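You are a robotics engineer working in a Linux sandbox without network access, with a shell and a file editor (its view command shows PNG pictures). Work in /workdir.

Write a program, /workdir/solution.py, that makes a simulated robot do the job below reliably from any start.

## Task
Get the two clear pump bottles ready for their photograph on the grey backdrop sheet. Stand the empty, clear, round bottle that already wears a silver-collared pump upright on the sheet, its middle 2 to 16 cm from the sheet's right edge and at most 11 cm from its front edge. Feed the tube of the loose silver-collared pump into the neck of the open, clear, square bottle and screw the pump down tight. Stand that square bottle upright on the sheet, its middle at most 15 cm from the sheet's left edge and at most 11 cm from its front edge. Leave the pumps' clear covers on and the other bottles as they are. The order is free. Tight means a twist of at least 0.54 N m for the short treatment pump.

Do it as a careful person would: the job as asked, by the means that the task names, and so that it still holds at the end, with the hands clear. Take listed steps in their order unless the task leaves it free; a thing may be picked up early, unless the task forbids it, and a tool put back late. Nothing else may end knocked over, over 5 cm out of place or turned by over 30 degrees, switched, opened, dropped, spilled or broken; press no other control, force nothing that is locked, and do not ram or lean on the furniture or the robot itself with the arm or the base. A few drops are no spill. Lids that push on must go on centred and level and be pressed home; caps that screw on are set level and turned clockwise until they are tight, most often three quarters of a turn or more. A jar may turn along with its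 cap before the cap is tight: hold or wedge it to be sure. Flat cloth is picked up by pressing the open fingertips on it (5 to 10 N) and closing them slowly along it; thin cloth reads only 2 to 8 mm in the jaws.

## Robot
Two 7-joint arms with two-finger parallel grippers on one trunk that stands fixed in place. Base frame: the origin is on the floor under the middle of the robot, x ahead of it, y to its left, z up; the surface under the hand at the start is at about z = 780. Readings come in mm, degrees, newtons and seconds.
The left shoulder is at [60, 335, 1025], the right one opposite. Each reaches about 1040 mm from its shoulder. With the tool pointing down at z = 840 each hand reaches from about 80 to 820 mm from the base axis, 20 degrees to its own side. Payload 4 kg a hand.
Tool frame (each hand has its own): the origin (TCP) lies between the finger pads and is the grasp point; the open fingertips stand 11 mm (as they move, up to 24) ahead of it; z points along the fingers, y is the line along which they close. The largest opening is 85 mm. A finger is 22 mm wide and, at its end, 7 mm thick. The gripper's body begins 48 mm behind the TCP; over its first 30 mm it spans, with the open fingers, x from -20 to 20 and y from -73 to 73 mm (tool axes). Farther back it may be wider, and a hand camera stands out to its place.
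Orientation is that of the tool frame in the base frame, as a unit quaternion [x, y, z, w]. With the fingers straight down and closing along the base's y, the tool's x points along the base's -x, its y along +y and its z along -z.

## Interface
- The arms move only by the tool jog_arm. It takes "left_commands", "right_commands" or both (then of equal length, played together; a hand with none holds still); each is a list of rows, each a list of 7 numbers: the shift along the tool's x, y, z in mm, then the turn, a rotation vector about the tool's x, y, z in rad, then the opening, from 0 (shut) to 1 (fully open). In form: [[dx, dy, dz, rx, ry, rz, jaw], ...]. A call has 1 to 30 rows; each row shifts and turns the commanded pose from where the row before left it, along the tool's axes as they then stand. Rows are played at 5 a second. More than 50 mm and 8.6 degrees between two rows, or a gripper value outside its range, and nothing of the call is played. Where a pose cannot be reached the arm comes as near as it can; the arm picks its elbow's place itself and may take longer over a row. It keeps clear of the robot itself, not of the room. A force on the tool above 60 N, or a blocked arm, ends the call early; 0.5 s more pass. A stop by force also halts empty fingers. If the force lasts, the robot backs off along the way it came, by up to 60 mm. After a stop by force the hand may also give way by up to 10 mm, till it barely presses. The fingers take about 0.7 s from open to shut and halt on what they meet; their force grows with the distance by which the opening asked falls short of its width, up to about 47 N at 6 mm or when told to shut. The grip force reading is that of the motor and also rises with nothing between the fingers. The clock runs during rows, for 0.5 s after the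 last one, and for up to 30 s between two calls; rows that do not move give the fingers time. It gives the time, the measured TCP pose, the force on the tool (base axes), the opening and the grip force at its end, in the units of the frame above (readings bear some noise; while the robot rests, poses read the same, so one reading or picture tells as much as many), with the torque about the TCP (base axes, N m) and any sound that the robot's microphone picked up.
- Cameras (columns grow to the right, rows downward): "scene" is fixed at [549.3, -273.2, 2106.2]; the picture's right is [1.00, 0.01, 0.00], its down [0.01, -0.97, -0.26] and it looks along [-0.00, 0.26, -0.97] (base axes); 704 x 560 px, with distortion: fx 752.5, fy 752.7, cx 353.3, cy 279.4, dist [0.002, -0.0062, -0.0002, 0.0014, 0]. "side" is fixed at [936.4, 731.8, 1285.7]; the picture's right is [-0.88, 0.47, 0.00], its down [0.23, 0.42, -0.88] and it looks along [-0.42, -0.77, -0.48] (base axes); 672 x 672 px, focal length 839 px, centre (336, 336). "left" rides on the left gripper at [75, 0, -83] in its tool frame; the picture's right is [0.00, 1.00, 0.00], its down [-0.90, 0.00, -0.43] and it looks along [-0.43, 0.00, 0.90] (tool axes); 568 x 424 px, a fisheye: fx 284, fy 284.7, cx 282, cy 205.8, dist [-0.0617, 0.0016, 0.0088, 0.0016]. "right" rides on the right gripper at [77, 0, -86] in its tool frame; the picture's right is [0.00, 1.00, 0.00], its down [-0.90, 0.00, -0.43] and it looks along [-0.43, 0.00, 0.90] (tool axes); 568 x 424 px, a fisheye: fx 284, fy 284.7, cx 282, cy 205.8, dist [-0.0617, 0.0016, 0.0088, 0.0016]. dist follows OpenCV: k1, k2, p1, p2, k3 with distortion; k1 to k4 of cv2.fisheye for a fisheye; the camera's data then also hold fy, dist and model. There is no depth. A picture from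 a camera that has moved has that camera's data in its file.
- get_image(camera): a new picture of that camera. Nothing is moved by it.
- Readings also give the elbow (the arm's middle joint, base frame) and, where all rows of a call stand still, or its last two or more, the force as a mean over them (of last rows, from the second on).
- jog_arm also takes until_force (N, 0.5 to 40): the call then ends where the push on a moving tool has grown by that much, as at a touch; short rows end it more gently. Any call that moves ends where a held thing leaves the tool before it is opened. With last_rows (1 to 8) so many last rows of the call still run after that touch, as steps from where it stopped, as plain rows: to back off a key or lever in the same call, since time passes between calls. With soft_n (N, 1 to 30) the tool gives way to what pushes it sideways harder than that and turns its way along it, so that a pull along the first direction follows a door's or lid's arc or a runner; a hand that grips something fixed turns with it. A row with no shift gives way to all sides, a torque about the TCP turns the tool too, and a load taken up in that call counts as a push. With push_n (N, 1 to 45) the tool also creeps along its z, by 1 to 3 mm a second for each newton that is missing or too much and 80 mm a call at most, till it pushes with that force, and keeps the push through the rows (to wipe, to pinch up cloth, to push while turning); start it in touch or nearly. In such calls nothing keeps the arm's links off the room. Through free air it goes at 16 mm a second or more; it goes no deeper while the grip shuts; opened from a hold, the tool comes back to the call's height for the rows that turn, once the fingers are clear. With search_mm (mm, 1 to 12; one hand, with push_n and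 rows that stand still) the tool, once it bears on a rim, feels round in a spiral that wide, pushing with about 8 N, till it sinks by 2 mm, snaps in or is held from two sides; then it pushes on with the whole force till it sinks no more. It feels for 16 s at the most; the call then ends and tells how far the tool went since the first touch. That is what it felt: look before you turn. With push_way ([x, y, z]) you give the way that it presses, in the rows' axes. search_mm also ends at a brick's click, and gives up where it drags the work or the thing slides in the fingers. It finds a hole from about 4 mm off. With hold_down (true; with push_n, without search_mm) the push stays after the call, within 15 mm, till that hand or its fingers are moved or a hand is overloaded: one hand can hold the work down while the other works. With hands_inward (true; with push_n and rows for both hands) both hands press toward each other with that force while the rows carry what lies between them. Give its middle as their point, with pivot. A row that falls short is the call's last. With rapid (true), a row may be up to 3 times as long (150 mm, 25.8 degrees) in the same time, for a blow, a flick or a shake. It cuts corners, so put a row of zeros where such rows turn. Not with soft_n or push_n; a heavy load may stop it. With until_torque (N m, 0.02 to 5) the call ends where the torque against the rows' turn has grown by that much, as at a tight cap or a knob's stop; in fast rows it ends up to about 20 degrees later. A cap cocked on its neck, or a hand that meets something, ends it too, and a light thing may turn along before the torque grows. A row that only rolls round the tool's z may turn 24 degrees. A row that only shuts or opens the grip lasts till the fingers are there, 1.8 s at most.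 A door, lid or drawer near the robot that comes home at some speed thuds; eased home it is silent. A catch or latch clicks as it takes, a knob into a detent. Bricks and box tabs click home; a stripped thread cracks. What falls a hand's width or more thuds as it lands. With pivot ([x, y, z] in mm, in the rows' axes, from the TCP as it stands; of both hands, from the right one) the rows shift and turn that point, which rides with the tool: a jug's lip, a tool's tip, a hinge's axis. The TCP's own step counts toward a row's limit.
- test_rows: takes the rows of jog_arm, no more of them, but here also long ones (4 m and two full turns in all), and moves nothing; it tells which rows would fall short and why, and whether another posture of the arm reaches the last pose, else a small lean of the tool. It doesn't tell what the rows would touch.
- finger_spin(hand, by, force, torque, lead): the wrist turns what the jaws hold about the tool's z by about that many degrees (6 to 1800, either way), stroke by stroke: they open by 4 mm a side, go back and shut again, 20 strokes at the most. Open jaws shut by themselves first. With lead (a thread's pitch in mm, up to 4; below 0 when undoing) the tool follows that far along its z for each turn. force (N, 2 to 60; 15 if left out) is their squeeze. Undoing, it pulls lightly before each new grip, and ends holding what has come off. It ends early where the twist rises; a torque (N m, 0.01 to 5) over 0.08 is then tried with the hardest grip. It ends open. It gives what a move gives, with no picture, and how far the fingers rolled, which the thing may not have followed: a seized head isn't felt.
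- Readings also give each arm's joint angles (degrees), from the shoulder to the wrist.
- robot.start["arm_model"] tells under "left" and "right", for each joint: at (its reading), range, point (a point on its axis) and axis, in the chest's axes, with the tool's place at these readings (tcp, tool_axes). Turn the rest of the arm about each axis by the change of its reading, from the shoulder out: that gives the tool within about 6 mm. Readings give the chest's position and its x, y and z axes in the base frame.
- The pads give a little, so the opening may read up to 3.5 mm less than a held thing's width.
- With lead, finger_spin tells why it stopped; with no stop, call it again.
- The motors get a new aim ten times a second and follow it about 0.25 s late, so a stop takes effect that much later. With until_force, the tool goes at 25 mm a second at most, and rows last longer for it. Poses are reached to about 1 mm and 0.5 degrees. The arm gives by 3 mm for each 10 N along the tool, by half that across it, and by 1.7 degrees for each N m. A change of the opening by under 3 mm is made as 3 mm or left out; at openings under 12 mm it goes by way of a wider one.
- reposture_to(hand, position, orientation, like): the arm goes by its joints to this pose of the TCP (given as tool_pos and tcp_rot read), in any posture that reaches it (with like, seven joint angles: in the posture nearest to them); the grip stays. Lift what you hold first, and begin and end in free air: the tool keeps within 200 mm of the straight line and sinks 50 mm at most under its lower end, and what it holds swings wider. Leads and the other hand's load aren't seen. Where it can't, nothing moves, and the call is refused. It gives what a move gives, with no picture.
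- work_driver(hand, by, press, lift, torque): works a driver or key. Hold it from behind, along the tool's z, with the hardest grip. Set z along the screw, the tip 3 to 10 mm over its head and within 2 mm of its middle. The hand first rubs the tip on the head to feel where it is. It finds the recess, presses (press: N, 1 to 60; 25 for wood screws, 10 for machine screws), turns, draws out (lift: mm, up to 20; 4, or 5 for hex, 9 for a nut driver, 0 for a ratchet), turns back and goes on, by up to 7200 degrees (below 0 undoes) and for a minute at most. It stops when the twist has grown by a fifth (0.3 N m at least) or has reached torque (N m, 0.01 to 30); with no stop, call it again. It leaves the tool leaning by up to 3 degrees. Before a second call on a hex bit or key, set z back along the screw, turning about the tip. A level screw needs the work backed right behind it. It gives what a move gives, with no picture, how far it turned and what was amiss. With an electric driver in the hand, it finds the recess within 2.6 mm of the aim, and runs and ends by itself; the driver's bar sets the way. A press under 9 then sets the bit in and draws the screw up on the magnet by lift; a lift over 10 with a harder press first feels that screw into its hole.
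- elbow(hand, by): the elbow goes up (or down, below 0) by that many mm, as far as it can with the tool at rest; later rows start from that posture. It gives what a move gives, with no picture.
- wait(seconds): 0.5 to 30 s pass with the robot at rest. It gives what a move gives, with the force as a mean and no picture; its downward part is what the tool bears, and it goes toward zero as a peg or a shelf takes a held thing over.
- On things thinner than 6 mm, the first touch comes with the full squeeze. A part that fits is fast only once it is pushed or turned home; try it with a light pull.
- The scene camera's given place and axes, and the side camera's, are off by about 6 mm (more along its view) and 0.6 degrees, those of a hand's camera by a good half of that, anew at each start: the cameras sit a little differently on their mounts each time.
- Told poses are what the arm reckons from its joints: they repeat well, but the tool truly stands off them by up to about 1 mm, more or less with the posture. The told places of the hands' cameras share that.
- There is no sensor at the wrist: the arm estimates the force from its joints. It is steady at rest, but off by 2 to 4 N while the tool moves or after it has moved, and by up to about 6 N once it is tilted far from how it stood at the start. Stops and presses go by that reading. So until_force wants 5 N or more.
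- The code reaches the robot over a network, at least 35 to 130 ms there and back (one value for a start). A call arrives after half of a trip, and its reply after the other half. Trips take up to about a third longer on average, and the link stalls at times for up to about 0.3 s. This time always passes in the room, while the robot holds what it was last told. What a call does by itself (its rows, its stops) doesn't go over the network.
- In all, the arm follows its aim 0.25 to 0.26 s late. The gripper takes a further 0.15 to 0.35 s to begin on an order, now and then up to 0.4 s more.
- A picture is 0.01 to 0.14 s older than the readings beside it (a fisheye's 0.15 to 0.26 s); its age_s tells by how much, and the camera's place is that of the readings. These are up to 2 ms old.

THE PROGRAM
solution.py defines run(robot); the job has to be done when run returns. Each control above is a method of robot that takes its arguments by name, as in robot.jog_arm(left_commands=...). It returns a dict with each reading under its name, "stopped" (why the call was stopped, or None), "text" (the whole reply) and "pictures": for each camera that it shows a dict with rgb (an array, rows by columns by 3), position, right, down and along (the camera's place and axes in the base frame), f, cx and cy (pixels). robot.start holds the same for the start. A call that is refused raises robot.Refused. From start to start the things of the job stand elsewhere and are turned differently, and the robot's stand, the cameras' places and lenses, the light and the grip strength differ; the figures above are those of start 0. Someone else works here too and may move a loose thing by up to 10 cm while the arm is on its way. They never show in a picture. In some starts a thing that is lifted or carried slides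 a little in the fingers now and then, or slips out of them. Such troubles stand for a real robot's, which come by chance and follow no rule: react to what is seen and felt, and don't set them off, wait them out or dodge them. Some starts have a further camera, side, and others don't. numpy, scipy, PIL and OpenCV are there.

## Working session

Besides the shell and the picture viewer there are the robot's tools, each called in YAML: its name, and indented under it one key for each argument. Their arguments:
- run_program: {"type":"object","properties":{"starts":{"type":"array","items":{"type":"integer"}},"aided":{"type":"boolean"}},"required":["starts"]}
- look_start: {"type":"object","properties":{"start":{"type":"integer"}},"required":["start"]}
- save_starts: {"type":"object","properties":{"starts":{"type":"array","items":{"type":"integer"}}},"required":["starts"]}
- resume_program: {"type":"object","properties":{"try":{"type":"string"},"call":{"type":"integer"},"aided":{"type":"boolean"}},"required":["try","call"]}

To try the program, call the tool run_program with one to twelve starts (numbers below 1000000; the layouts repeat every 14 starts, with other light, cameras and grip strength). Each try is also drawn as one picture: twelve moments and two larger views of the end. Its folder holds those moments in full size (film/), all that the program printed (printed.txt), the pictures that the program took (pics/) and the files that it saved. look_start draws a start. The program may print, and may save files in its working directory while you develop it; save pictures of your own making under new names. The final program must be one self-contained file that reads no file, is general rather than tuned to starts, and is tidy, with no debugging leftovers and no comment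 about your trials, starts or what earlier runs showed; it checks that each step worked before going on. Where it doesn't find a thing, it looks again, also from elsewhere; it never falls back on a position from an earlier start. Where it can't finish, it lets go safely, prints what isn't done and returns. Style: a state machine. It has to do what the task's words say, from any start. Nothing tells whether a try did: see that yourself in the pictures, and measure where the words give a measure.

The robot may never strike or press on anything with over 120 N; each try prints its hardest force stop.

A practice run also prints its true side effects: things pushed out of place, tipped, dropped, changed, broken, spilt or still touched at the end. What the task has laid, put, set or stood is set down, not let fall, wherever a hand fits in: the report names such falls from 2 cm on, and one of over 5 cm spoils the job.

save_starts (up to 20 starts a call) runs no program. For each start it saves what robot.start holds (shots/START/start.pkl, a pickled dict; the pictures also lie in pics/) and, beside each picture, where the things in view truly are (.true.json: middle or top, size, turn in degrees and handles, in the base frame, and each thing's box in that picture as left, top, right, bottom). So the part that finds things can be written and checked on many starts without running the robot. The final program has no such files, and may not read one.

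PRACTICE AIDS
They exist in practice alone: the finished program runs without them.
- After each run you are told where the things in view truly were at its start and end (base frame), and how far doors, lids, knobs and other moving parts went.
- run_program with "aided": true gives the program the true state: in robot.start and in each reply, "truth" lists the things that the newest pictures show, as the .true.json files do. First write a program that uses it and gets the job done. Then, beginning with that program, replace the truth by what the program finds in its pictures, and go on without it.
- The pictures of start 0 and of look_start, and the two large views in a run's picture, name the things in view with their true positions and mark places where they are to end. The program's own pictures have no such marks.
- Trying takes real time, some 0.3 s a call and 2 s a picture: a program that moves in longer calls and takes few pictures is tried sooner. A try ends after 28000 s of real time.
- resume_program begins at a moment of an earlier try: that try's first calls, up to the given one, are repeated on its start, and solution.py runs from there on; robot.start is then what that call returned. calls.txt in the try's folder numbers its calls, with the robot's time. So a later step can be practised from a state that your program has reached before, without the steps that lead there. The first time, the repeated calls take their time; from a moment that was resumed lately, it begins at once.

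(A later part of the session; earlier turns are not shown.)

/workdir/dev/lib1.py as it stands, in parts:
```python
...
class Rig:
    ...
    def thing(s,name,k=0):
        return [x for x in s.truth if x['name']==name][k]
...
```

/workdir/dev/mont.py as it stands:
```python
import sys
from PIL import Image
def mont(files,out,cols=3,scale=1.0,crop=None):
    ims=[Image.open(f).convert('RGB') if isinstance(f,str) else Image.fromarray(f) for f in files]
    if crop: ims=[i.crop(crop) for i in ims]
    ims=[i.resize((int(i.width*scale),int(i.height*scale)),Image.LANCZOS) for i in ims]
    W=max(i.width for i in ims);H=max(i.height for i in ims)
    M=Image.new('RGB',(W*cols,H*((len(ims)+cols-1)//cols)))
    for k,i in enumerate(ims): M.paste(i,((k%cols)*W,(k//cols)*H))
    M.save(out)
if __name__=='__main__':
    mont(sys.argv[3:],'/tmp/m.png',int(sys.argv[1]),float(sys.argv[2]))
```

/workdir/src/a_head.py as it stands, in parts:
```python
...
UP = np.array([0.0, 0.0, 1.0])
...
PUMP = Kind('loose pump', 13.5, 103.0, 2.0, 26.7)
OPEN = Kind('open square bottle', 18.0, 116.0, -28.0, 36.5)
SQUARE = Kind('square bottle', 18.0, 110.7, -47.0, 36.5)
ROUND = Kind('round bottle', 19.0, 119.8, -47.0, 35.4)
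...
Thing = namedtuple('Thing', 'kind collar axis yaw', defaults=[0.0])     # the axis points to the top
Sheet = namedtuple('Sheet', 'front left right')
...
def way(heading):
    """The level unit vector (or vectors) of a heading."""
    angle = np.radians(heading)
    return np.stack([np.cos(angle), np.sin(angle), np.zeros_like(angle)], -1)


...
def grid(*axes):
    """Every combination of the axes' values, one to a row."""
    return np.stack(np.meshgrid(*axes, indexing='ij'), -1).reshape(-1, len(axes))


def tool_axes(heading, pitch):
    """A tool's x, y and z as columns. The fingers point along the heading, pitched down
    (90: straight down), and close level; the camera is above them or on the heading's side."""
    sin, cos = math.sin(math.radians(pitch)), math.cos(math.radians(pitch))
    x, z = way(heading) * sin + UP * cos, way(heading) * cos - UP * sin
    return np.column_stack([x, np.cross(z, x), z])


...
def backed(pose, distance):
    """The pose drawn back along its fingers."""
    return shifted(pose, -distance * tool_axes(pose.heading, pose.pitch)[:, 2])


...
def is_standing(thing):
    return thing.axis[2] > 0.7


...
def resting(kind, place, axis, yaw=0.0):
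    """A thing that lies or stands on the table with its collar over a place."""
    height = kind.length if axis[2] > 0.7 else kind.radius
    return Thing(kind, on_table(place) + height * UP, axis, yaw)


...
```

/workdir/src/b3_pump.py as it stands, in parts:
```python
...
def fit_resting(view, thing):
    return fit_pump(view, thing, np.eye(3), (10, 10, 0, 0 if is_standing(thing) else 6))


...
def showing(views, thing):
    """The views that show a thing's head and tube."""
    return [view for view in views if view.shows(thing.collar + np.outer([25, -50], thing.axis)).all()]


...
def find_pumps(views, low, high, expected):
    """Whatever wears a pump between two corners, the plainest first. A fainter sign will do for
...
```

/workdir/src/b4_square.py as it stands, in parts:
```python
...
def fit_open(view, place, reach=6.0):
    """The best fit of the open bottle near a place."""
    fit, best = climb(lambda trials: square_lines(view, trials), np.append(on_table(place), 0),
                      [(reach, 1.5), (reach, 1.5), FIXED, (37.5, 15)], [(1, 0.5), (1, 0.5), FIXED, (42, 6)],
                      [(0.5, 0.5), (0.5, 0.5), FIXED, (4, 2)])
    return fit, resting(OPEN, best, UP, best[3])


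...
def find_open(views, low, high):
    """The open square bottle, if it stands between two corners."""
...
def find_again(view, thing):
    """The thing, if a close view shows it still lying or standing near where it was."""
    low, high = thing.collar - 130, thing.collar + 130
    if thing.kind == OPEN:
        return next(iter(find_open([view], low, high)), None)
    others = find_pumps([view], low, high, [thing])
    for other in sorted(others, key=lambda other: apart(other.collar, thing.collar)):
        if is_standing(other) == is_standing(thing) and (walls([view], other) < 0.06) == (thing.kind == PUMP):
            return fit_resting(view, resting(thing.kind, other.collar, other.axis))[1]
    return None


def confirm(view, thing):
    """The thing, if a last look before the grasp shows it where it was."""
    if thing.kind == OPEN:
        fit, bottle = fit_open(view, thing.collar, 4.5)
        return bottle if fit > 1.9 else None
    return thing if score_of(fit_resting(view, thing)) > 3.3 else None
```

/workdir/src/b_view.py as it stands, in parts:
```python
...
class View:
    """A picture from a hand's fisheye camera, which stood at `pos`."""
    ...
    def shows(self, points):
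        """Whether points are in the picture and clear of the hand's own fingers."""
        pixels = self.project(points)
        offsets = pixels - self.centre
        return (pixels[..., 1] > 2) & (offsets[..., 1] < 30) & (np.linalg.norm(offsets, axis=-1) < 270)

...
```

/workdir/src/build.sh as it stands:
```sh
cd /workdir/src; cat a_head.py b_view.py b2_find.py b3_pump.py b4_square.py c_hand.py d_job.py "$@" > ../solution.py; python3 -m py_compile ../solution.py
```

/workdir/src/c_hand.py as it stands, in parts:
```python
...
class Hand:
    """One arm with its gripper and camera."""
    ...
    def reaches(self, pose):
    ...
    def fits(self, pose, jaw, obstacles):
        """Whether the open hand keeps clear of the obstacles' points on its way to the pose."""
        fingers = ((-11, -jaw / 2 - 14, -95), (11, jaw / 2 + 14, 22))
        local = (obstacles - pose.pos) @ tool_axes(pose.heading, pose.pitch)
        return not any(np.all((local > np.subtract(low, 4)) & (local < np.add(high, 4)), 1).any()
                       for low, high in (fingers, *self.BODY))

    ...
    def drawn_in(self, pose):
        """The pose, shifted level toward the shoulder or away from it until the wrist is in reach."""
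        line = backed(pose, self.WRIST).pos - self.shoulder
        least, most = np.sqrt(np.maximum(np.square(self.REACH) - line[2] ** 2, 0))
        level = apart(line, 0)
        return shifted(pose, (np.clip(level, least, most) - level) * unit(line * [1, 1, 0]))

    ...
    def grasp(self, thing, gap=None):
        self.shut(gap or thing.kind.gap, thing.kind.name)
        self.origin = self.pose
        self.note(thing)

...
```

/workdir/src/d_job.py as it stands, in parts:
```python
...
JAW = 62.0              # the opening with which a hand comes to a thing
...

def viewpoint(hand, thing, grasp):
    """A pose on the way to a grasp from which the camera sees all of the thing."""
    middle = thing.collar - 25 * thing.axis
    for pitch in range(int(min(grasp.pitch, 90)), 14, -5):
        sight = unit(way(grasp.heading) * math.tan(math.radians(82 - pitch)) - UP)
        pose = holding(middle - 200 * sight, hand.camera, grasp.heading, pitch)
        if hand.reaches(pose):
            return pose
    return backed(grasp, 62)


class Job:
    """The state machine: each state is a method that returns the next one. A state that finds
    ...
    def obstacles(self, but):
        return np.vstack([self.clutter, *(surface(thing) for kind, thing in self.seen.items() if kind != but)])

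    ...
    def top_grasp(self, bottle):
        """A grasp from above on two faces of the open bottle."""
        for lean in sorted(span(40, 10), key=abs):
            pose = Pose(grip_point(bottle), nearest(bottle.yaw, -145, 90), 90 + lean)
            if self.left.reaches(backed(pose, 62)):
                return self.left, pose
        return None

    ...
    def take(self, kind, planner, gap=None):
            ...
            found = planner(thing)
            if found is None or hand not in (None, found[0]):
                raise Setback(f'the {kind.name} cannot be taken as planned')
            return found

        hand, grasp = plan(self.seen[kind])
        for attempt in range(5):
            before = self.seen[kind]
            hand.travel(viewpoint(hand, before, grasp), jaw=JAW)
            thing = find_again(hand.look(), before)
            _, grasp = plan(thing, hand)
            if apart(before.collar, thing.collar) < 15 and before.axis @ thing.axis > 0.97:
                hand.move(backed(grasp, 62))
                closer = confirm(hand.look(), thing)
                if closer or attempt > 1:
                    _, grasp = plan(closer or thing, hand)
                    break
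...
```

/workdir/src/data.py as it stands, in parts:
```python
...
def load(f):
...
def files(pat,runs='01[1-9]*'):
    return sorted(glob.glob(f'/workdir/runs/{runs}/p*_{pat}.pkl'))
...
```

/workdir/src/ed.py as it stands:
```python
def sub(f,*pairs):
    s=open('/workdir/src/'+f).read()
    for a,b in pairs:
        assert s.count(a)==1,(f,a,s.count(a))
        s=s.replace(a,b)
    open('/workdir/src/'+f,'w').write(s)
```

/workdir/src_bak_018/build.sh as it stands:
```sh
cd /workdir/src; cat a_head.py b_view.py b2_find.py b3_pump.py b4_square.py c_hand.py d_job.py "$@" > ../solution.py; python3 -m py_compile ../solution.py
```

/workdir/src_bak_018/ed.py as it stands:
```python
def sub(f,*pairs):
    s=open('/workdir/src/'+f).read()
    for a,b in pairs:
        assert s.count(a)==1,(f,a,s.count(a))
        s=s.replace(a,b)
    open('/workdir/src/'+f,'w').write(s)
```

View /workdir/runs/020_start440023/pics/019_left.png

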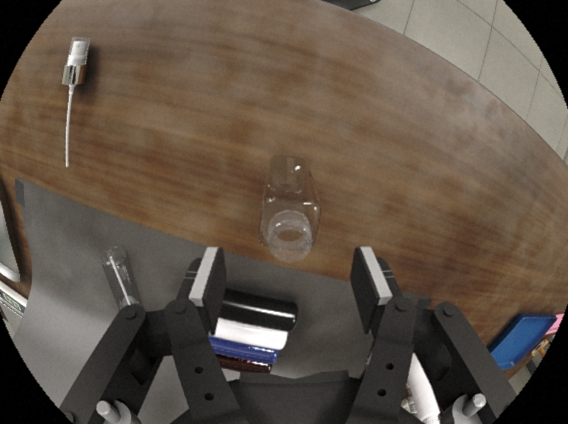

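```bash
cd /workdir; cat > /tmp/u2.py <<'EOF'
import sys,json; sys.path.insert(0,'/workdir/src')
from data import *
def hand(side):
    h=Hand.__new__(Hand); h.side=side; h.sign=1 if side=='left' else -1; h.shoulder=np.array([60.,335.*h.sign,1025.]); h.camera=np.array([76.,0,-84]); h.turned=-180.*h.sign; h.load=None; return h
job=Job.__new__(Job); job.left,job.right=hand('left'),hand('right'); job.seen={}; job.clutter=np.zeros((0,3)); job.sheet=Sheet(713,245,-355)
def view(h,pose):
    pose=h.drawn_in(pose); A=tool_axes(pose.heading,pose.pitch)
    return View(dict(rgb=np.zeros((8,8,3)),right=A@[0,1,0],down=A@[-.903,0,-.43],along=A@[-.43,0,.903],f=284,fy=284.7,cx=282,cy=205.8,dist=[-.0617,.0016,.0088,.0016]),pose.pos+A@h.camera)
def test(name,things,planner):
    n=noplan=fall=hidden=0; ex=[]; ps=[]
    for t in things:
        n+=1; p=planner(t)
        if p is None: noplan+=1; continue
        h,g=p; vp=viewpoint(h,t,g); ps.append(vp.pitch)
        fb=np.allclose(vp.pos,backed(g,62).pos); fall+=fb
        pts=t.collar[None] if t.kind==OPEN else t.collar+np.outer([25,-50],t.axis)
        if not view(h,vp).shows(pts).all(): hidden+=1; ex.append((np.round(t.collar[:2]).tolist(),round(g.heading),round(g.pitch),fb))
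    print(name,'n',n,'no plan',noplan,'fallback',fall,'hidden',hidden,'pitches',min(ps),max(ps),ex[:4])
b=resting(OPEN,[611,15],UP,99.); h,g=job.top_grasp(b); print('440023:',g,viewpoint(h,b,g))
test('open',[resting(OPEN,[x,y],UP,a) for x,y,a in grid(range(420,721,20),range(-120,241,30),range(0,90,15))],job.top_grasp)
for kind,xs,ys in((PUMP,range(400,801,40),range(-400,101,50)),(ROUND,range(600,901,40),range(-300,101,50)),(SQUARE,range(500,801,40),range(0,351,50))):
    T=[resting(kind,[x,y],way(a)) for x,y,a in grid(xs,ys,range(0,360,30))]
    test(kind.name+' upright',T,job.upright_grasp); test(kind.name+' any',T,job.any_grasp)
for kind,ys in((ROUND,range(-380,-50,40)),(SQUARE,range(50,380,40))):
    test(kind.name+' standing',[resting(kind,[x,y],UP) for x,y in grid(range(560,861,30),ys)],job.collar_grasp)
EOF
python3 /tmp/u2.py
```

```text
440023: Pose(pos=array([611.,  15., 868.]), heading=-171.0, pitch=np.float64(90.0)) Pose(pos=array([611.,  15., 930.]), heading=-171.0, pitch=np.float64(90.0))
open n 1248 no plan 91 fallback 336 hidden 332 pitches 45 130.0 [([480.0, -120.0], -180, 90, True), ([500.0, -120.0], -180, 90, True), ([500.0, -120.0], -165, 90, True), ([520.0, -120.0], -180, 90, True)]
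loose pump upright n 1452 no plan 904 fallback 89 hidden 89 pitches 90 110.0 [([640.0, -150.0], 180, 110, True), ([640.0, -100.0], 180, 110, True), ([680.0, -400.0], 150, 110, True), ([680.0, -400.0], 180, 110, True)]
loose pump any n 1452 no plan 34 fallback 90 hidden 90 pitches 35 90 [([520.0, 100.0], 180, 90, True), ([520.0, 100.0], -120, 90, True), ([520.0, 100.0], -90, 90, True), ([560.0, 50.0], 180, 90, True)]
round bottle upright n 864 no plan 602 fallback 111 hidden 0 pitches 90 110.0 []
round bottle any n 864 no plan 88 fallback 34 hidden 3 pitches 30 90 [([720.0, -100.0], -60, 70, True), ([760.0, -150.0], -60, 55, True), ([760.0, -150.0], 90, 50, True)]
square bottle upright n 768 no plan 259 fallback 107 hidden 0 pitches 90 110.0 []
square bottle any n 768 no plan 16 fallback 35 hidden 2 pitches 40 90 [([660.0, 0.0], -120, 85, True), ([660.0, 0.0], 60, 85, True)]
round bottle standing n 99 no plan 0 fallback 0 hidden 0 pitches 45 45 []
square bottle standing n 99 no plan 0 fallback 0 hidden 0 pitches 45 45 []
```

```bash
cd /workdir/src; python3 - <<'EOF'
from ed import sub
sub('d_job.py',('''    middle = thing.collar - 25 * thing.axis
    for pitch in range(int(min(grasp.pitch, 90)), 14, -5):
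''','''    middle, steep = thing.collar - 25 * thing.axis, int(min(grasp.pitch, 90))
    for pitch in sorted(range(15, 136, 5), key=lambda pitch: abs(pitch - steep)):
'''))
sub('b4_square.py',("        return next(iter(find_open([view], low, high)), None)\n","        return next(iter(find_open([view], low, high)), None) or confirm(view, thing)\n"))
EOF
python3 /tmp/u2.py
```

```text
440023: Pose(pos=array([611.,  15., 868.]), heading=-171.0, pitch=np.float64(90.0)) Pose(pos=array([648.57331255,  20.95102808, 988.81749458]), heading=-171.0, pitch=95)
open n 1248 no plan 91 fallback 28 hidden 24 pitches 45 135 [([540.0, -120.0], -135, 90, True), ([560.0, -90.0], -135, 90, True), ([580.0, -90.0], -135, 100, True), ([600.0, -60.0], -120, 90, True)]
loose pump upright n 1452 no plan 904 fallback 0 hidden 0 pitches 90 120 []
loose pump any n 1452 no plan 34 fallback 8 hidden 8 pitches 35 110 [([600.0, 100.0], 120, 80, True), ([680.0, -50.0], -60, 90, True), ([720.0, -100.0], -60, 75, True), ([720.0, -100.0], -60, 75, True)]
round bottle upright n 864 no plan 602 fallback 1 hidden 0 pitches 90 125 []
round bottle any n 864 no plan 88 fallback 6 hidden 3 pitches 30 100 [([720.0, -100.0], -60, 70, True), ([760.0, -150.0], -60, 55, True), ([760.0, -150.0], 90, 50, True)]
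square bottle upright n 768 no plan 259 fallback 5 hidden 0 pitches 90 120 []
square bottle any n 768 no plan 16 fallback 7 hidden 2 pitches 40 100 [([660.0, 0.0], -120, 85, True), ([660.0, 0.0], 60, 85, True)]
round bottle standing n 99 no plan 0 fallback 0 hidden 0 pitches 45 45 []
square bottle standing n 99 no plan 0 fallback 0 hidden 0 pitches 45 45 []
```

```bash
cd /workdir/src; python3 - <<'EOF'
from ed import sub
sub('d_job.py',("def viewpoint(hand, thing, grasp):","def viewpoint(hand, thing, grasp, obstacles):"),
("range(15, 136, 5)","range(15, 126, 5)"),
("""        if hand.reaches(pose):
            return pose
    return backed(grasp, 62)""","""        if hand.reaches(pose) and hand.fits(pose, JAW, obstacles):
            return pose
    return backed(grasp, 62)"""),
("viewpoint(hand, before, grasp), jaw","viewpoint(hand, before, grasp, self.obstacles(kind)), jaw"))
sub('b4_square.py',("    others = find_pumps([view], low, high, [thing])\n","    if not showing([view], thing):\n        return confirm(view, thing)\n    others = find_pumps([view], low, high, [thing])\n"),
('"""The thing, if a last look before the grasp shows it where it was."""','"""The thing, if a view from close by shows it just where it was."""'))
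EOF
sed -i 's/viewpoint(h,t,g)/viewpoint(h,t,g,job.clutter)/; s/viewpoint(h,b,g)/viewpoint(h,b,g,job.clutter)/' /tmp/u2.py; python3 /tmp/u2.py | cut -c1-110
cat > /tmp/u3.py <<'EOF'
import sys; sys.path.insert(0,'/workdir/src')
from data import *
# levels of the close-look test with the thing present, and with it moved away
rng=np.random.default_rng(0)
for pat,kind in (('fetch_square_left',OPEN),('fetch_pump_right',PUMP),('stand_lying_right',ROUND)):
    here,away=[],[]
    for f in files(pat,'01[89]*')[:40]:
        v=load(f); s=v.d['seen'].get(kind.name)
        if s is None or v.d['held_'+v.d['cam']]: continue
        t=Thing(kind,*s); fit=(lambda t: fit_open(v,t.collar,4.5)[0]) if kind==OPEN else (lambda t: fit_resting(v,t)[0])
        if kind==ROUND and is_standing(t): continue
        here.append(fit(t)); away.append(fit(t._replace(collar=t.collar+rng.uniform(30,70)*way(rng.uniform(0,360)))))
    print(kind.name,len(here),'present',np.round(np.percentile(here,[0,10,50]),2),'absent',np.round(np.percentile(away,[50,90,100]),2))
EOF
python3 /tmp/u3.py; sh build.sh z_aid.py
```

```text
440023: Pose(pos=array([611.,  15., 868.]), heading=-171.0, pitch=np.float64(90.0)) Pose(pos=array([648.573312
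open n 1248 no plan 91 fallback 38 hidden 34 pitches 45 130.0 [([540.0, -120.0], -135, 90, True), ([560.0, -90
loose pump upright n 1452 no plan 904 fallback 0 hidden 0 pitches 90 120 []
loose pump any n 1452 no plan 34 fallback 8 hidden 8 pitches 35 110 [([600.0, 100.0], 120, 80, True), ([680.0,
round bottle upright n 864 no plan 602 fallback 1 hidden 0 pitches 90 125 []
round bottle any n 864 no plan 88 fallback 6 hidden 3 pitches 30 100 [([720.0, -100.0], -60, 70, True), ([760.
square bottle upright n 768 no plan 259 fallback 5 hidden 0 pitches 90 120 []
square bottle any n 768 no plan 16 fallback 7 hidden 2 pitches 40 100 [([660.0, 0.0], -120, 85, True), ([660.0
round bottle standing n 99 no plan 0 fallback 0 hidden 0 pitches 45 45 []
square bottle standing n 99 no plan 0 fallback 0 hidden 0 pitches 45 45 []
open square bottle 40 present [2.16 2.33 2.71] absent [0.69 0.86 1.2 ]
loose pump 36 present [3.74 4.08 4.53] absent [0.75 1.68 1.95]
round bottle 32 present [3.54 3.91 4.97] absent [1.38 2.94 3.12]
```

run_program:
  starts: [440023,45,59]
  aided: true

```text
start 440023: the program ran to its end; ended at 305 s after 159 calls; force stops 0; side effects: none; picture: runs/021_start440023/film.png
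truly, at the start (base frame, mm): round bottle middle [808.0, -134.0, 799.0], turned 103.0 degrees; backdrop's right end top [768.0, -265.0, 780.0], turned -90.0 degrees; square bottle middle [611.0, 15.0, 838.0], turned 99.0 degrees; backdrop's left end top [768.0, 168.0, 780.0], turned -90.0 degrees; overcap middle [537.0, -221.0, 794.0], turned -89.0 degrees; clear square bottle pump head middle [535.0, -221.0, 794.0], slid to -0.0 (shut 0.0, open 5.0); short treatment pump middle [603.0, -221.0, 794.0], turned -89.0 degrees; round bottle middle [767.0, 11.0, 799.0], turned 2.0 degrees; slim bottle middle [845.0, 310.0, 854.0], turned -90.0 degrees; slim bottle middle [835.0, 375.0, 854.0], turned -90.0 degrees; round bottle middle [805.0, 11.0, 799.0], turned 2.0 degrees; overcap middle [840.0, 445.0, 946.0], turned -90.0 degrees; brown slim bottle pump head middle [840.0, 445.0, 948.0], slid to -0.0 (shut 0.0, open 5.0); medium treatment pump middle [840.0, 445.0, 864.0], turned -90.0 degrees; round bottle middle [843.0, 12.0, 799.0], turned 1.0 degrees
truly, at the end (base frame, mm): round bottle middle [767.0, -265.0, 843.0], turned 56.0 degrees; backdrop's right end top [768.0, -265.0, 780.0], turned -90.0 degrees; square bottle middle [766.0, 166.0, 838.0], turned 135.0 degrees; backdrop's left end top [768.0, 168.0, 780.0], turned -90.0 degrees; overcap middle [766.0, 166.0, 915.0], turned -117.0 degrees; clear square bottle pump head middle [766.0, 166.0, 917.0], slid to -0.0 (shut 0.0, open 5.0); overcap middle [767.0, -265.0, 923.0], turned 56.0 degrees; clear round bottle pump head middle [767.0, -264.0, 925.0], slid to -0.0 (shut 0.0, open 5.0); short treatment pump middle [766.0, 166.0, 849.0], turned -117.0 degrees; treatment pump middle [767.0,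 -265.0, 853.0], turned 56.0 degrees; round bottle middle [767.0, 11.0, 799.0], turned 2.0 degrees; round bottle middle [805.0, 11.0, 799.0], turned 2.0 degrees; slim bottle middle [845.0, 310.0, 854.0], turned -90.0 degrees; round bottle middle [843.0, 12.0, 799.0], turned 1.0 degrees; overcap middle [840.0, 445.0, 946.0], turned -90.0 degrees; brown slim bottle pump head middle [840.0, 445.0, 948.0], slid to -0.0 (shut 0.0, open 5.0)
truly, parts that move: clear square bottle pump head slides from 0 (shut) to 5 (open) mm: -0 at the start, -0 to -0 on the way, -0 at the end; brown slim bottle pump head slides from 0 (shut) to 5 (open) mm: -0 at the start, -0 to -0 on the way, -0 at the end; clear round bottle pump head slides from 0 (shut) to 5 (open) mm: -0 at the start, -0 to -0 on the way, -0 at the end; clear lotion sample bottle pump head slides from 0 (shut) to 5 (open) mm: -0 at the start, -0 to -0 on the way, -0 at the end
Both bottles stand ready on the sheet. t=305 13 states []

start 45: the program ran to its end; ended at 323 s after 160 calls; force stops 0; side effects: none; picture: runs/021_start45/film.png
truly, at the start (base frame, mm): round bottle middle [808.0, -134.0, 799.0], turned 103.0 degrees; backdrop's right end top [768.0, -265.0, 780.0], turned -90.0 degrees; square bottle middle [611.0, 15.0, 838.0], turned 99.0 degrees; backdrop's left end top [768.0, 168.0, 780.0], turned -90.0 degrees; overcap middle [537.0, -204.0, 793.0], turned -90.0 degrees; clear square bottle pump head middle [535.0, -204.0, 793.0], slid to -0.0 (shut 0.0, open 5.0); short treatment pump middle [603.0, -204.0, 793.0], turned -90.0 degrees
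truly, at the end (base frame, mm): round bottle middle [765.0, -262.0, 843.0], turned 56.0 degrees; backdrop's right end top [768.0, -265.0, 780.0], turned -90.0 degrees; square bottle middle [766.0, 167.0, 839.0], turned 133.0 degrees; backdrop's left end top [768.0, 168.0, 780.0], turned -90.0 degrees; overcap middle [765.0, -262.0, 923.0], turned 56.0 degrees; clear round bottle pump head middle [765.0, -262.0, 925.0], slid to -0.0 (shut 0.0, open 5.0); overcap middle [766.0, 167.0, 915.0], turned -42.0 degrees; clear square bottle pump head middle [766.0, 167.0, 917.0], slid to -0.0 (shut 0.0, open 5.0); treatment pump middle [765.0, -262.0, 853.0], turned 56.0 degrees; short treatment pump middle [766.0, 167.0, 849.0], turned -42.0 degrees; round bottle middle [767.0, 11.0, 799.0], turned 2.0 degrees; round bottle middle [805.0, 11.0, 799.0], turned 2.0 degrees; slim bottle middle [845.0, 310.0, 854.0], turned -90.0 degrees; round bottle middle [843.0, 12.0, 799.0], turned 1.0 degrees; overcap middle [840.0, 445.0, 946.0], turned -90.0 degrees; brown slim bottle pump head middle [840.0, 445.0, 948.0], slid to -0.0 (shut 0.0, open 5.0)
truly, parts that move: clear square bottle pump head slides from 0 (shut) to 5 (open) mm: -0 at the start, -0 to -0 on the way, -0 at the end; brown slim bottle pump head slides from 0 (shut) to 5 (open) mm: -0 at the start, -0 to -0 on the way, -0 at the end; clear round bottle pump head slides from 0 (shut) to 5 (open) mm: -0 at the start, -0 to -0 on the way, -0 at the end; clear lotion sample bottle pump head slides from 0 (shut) to 5 (open) mm: -0 at the start, -0 to -0 on the way, -0 at the end
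Both bottles stand ready on the sheet. t=323 13 states []

start 59: the program ran to its end; ended at 322 s after 165 calls; force stops 0; side effects: none; picture: runs/021_start59/film.png
truly, at the start (base frame, mm): round bottle middle [808.0, -133.0, 799.0], turned 103.0 degrees; backdrop's right end top [768.0, -265.0, 780.0], turned -90.0 degrees; square bottle middle [611.0, 15.0, 838.0], turned 99.0 degrees; backdrop's left end top [768.0, 168.0, 780.0], turned -90.0 degrees; overcap middle [537.0, -221.0, 794.0], turned -89.0 degrees; clear square bottle pump head middle [535.0, -221.0, 794.0], slid to -0.0 (shut 0.0, open 5.0); short treatment pump middle [603.0, -221.0, 794.0], turned -89.0 degrees
truly, at the end (base frame, mm): round bottle middle [766.0, -262.0, 843.0], turned 56.0 degrees; backdrop's right end top [768.0, -265.0, 780.0], turned -90.0 degrees; square bottle middle [763.0, 169.0, 838.0], turned 135.0 degrees; backdrop's left end top [768.0, 168.0, 780.0], turned -90.0 degrees; overcap middle [763.0, 169.0, 915.0], turned -116.0 degrees; overcap middle [766.0, -262.0, 924.0], turned 56.0 degrees; clear square bottle pump head middle [763.0, 169.0, 917.0], slid to -0.0 (shut 0.0, open 5.0); clear round bottle pump head middle [766.0, -262.0, 925.0], slid to -0.0 (shut 0.0, open 5.0); short treatment pump middle [763.0, 169.0, 849.0], turned -116.0 degrees; treatment pump middle [766.0, -262.0, 853.0], turned 56.0 degrees; round bottle middle [767.0, 11.0, 799.0], turned 2.0 degrees; round bottle middle [805.0, 11.0, 799.0], turned 2.0 degrees; slim bottle middle [845.0, 310.0, 854.0], turned -90.0 degrees; round bottle middle [843.0, 12.0, 799.0], turned 1.0 degrees; overcap middle [840.0, 445.0, 946.0], turned -90.0 degrees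; brown slim bottle pump head middle [840.0, 445.0, 948.0], slid to -0.0 (shut 0.0, open 5.0)
truly, parts that move: clear square bottle pump head slides from 0 (shut) to 5 (open) mm: -0 at the start, -0 to -0 on the way, -0 at the end; brown slim bottle pump head slides from 0 (shut) to 5 (open) mm: -0 at the start, -0 to -0 on the way, -0 at the end; clear round bottle pump head slides from 0 (shut) to 5 (open) mm: -0 at the start, -0 to -0 on the way, -0 at the end; clear lotion sample bottle pump head slides from 0 (shut) to 5 (open) mm: -0 at the start, -0 to -0 on the way, -0 at the end
Both bottles stand ready on the sheet. t=322 13 states []
```

```bash
cd /workdir/src; sh build.sh; cd ..; md5sum solution.py; grep -c "truth\|pickle\|LOG" solution.py; python3 - <<'EOF'
import random,glob
used={int(r.split('start')[1]) for r in glob.glob('/workdir/runs/*_start*')}
random.seed(5)
def pick(l):
    while True:
        s=14*random.randrange(10,71000)+l
        if s not in used: used.add(s); return s
print([pick(l) for l in (4,6,8,9,10,11,13,3,4,6,8,9)])
print([pick(l) for l in (0,1,2,3,5,7,12,10,11,13,2,3)])
EOF
```

```text
c27ef85c54aae2485016bcf3cc121690  solution.py
0
[468878, 658048, 972770, 53363, 854570, 457153, 95297, 287955, 207876, 682380, 860882, 452601]
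[698824, 187251, 457662, 24195, 397843, 749105, 513000, 334260, 714767, 293019, 132134, 254775]
```

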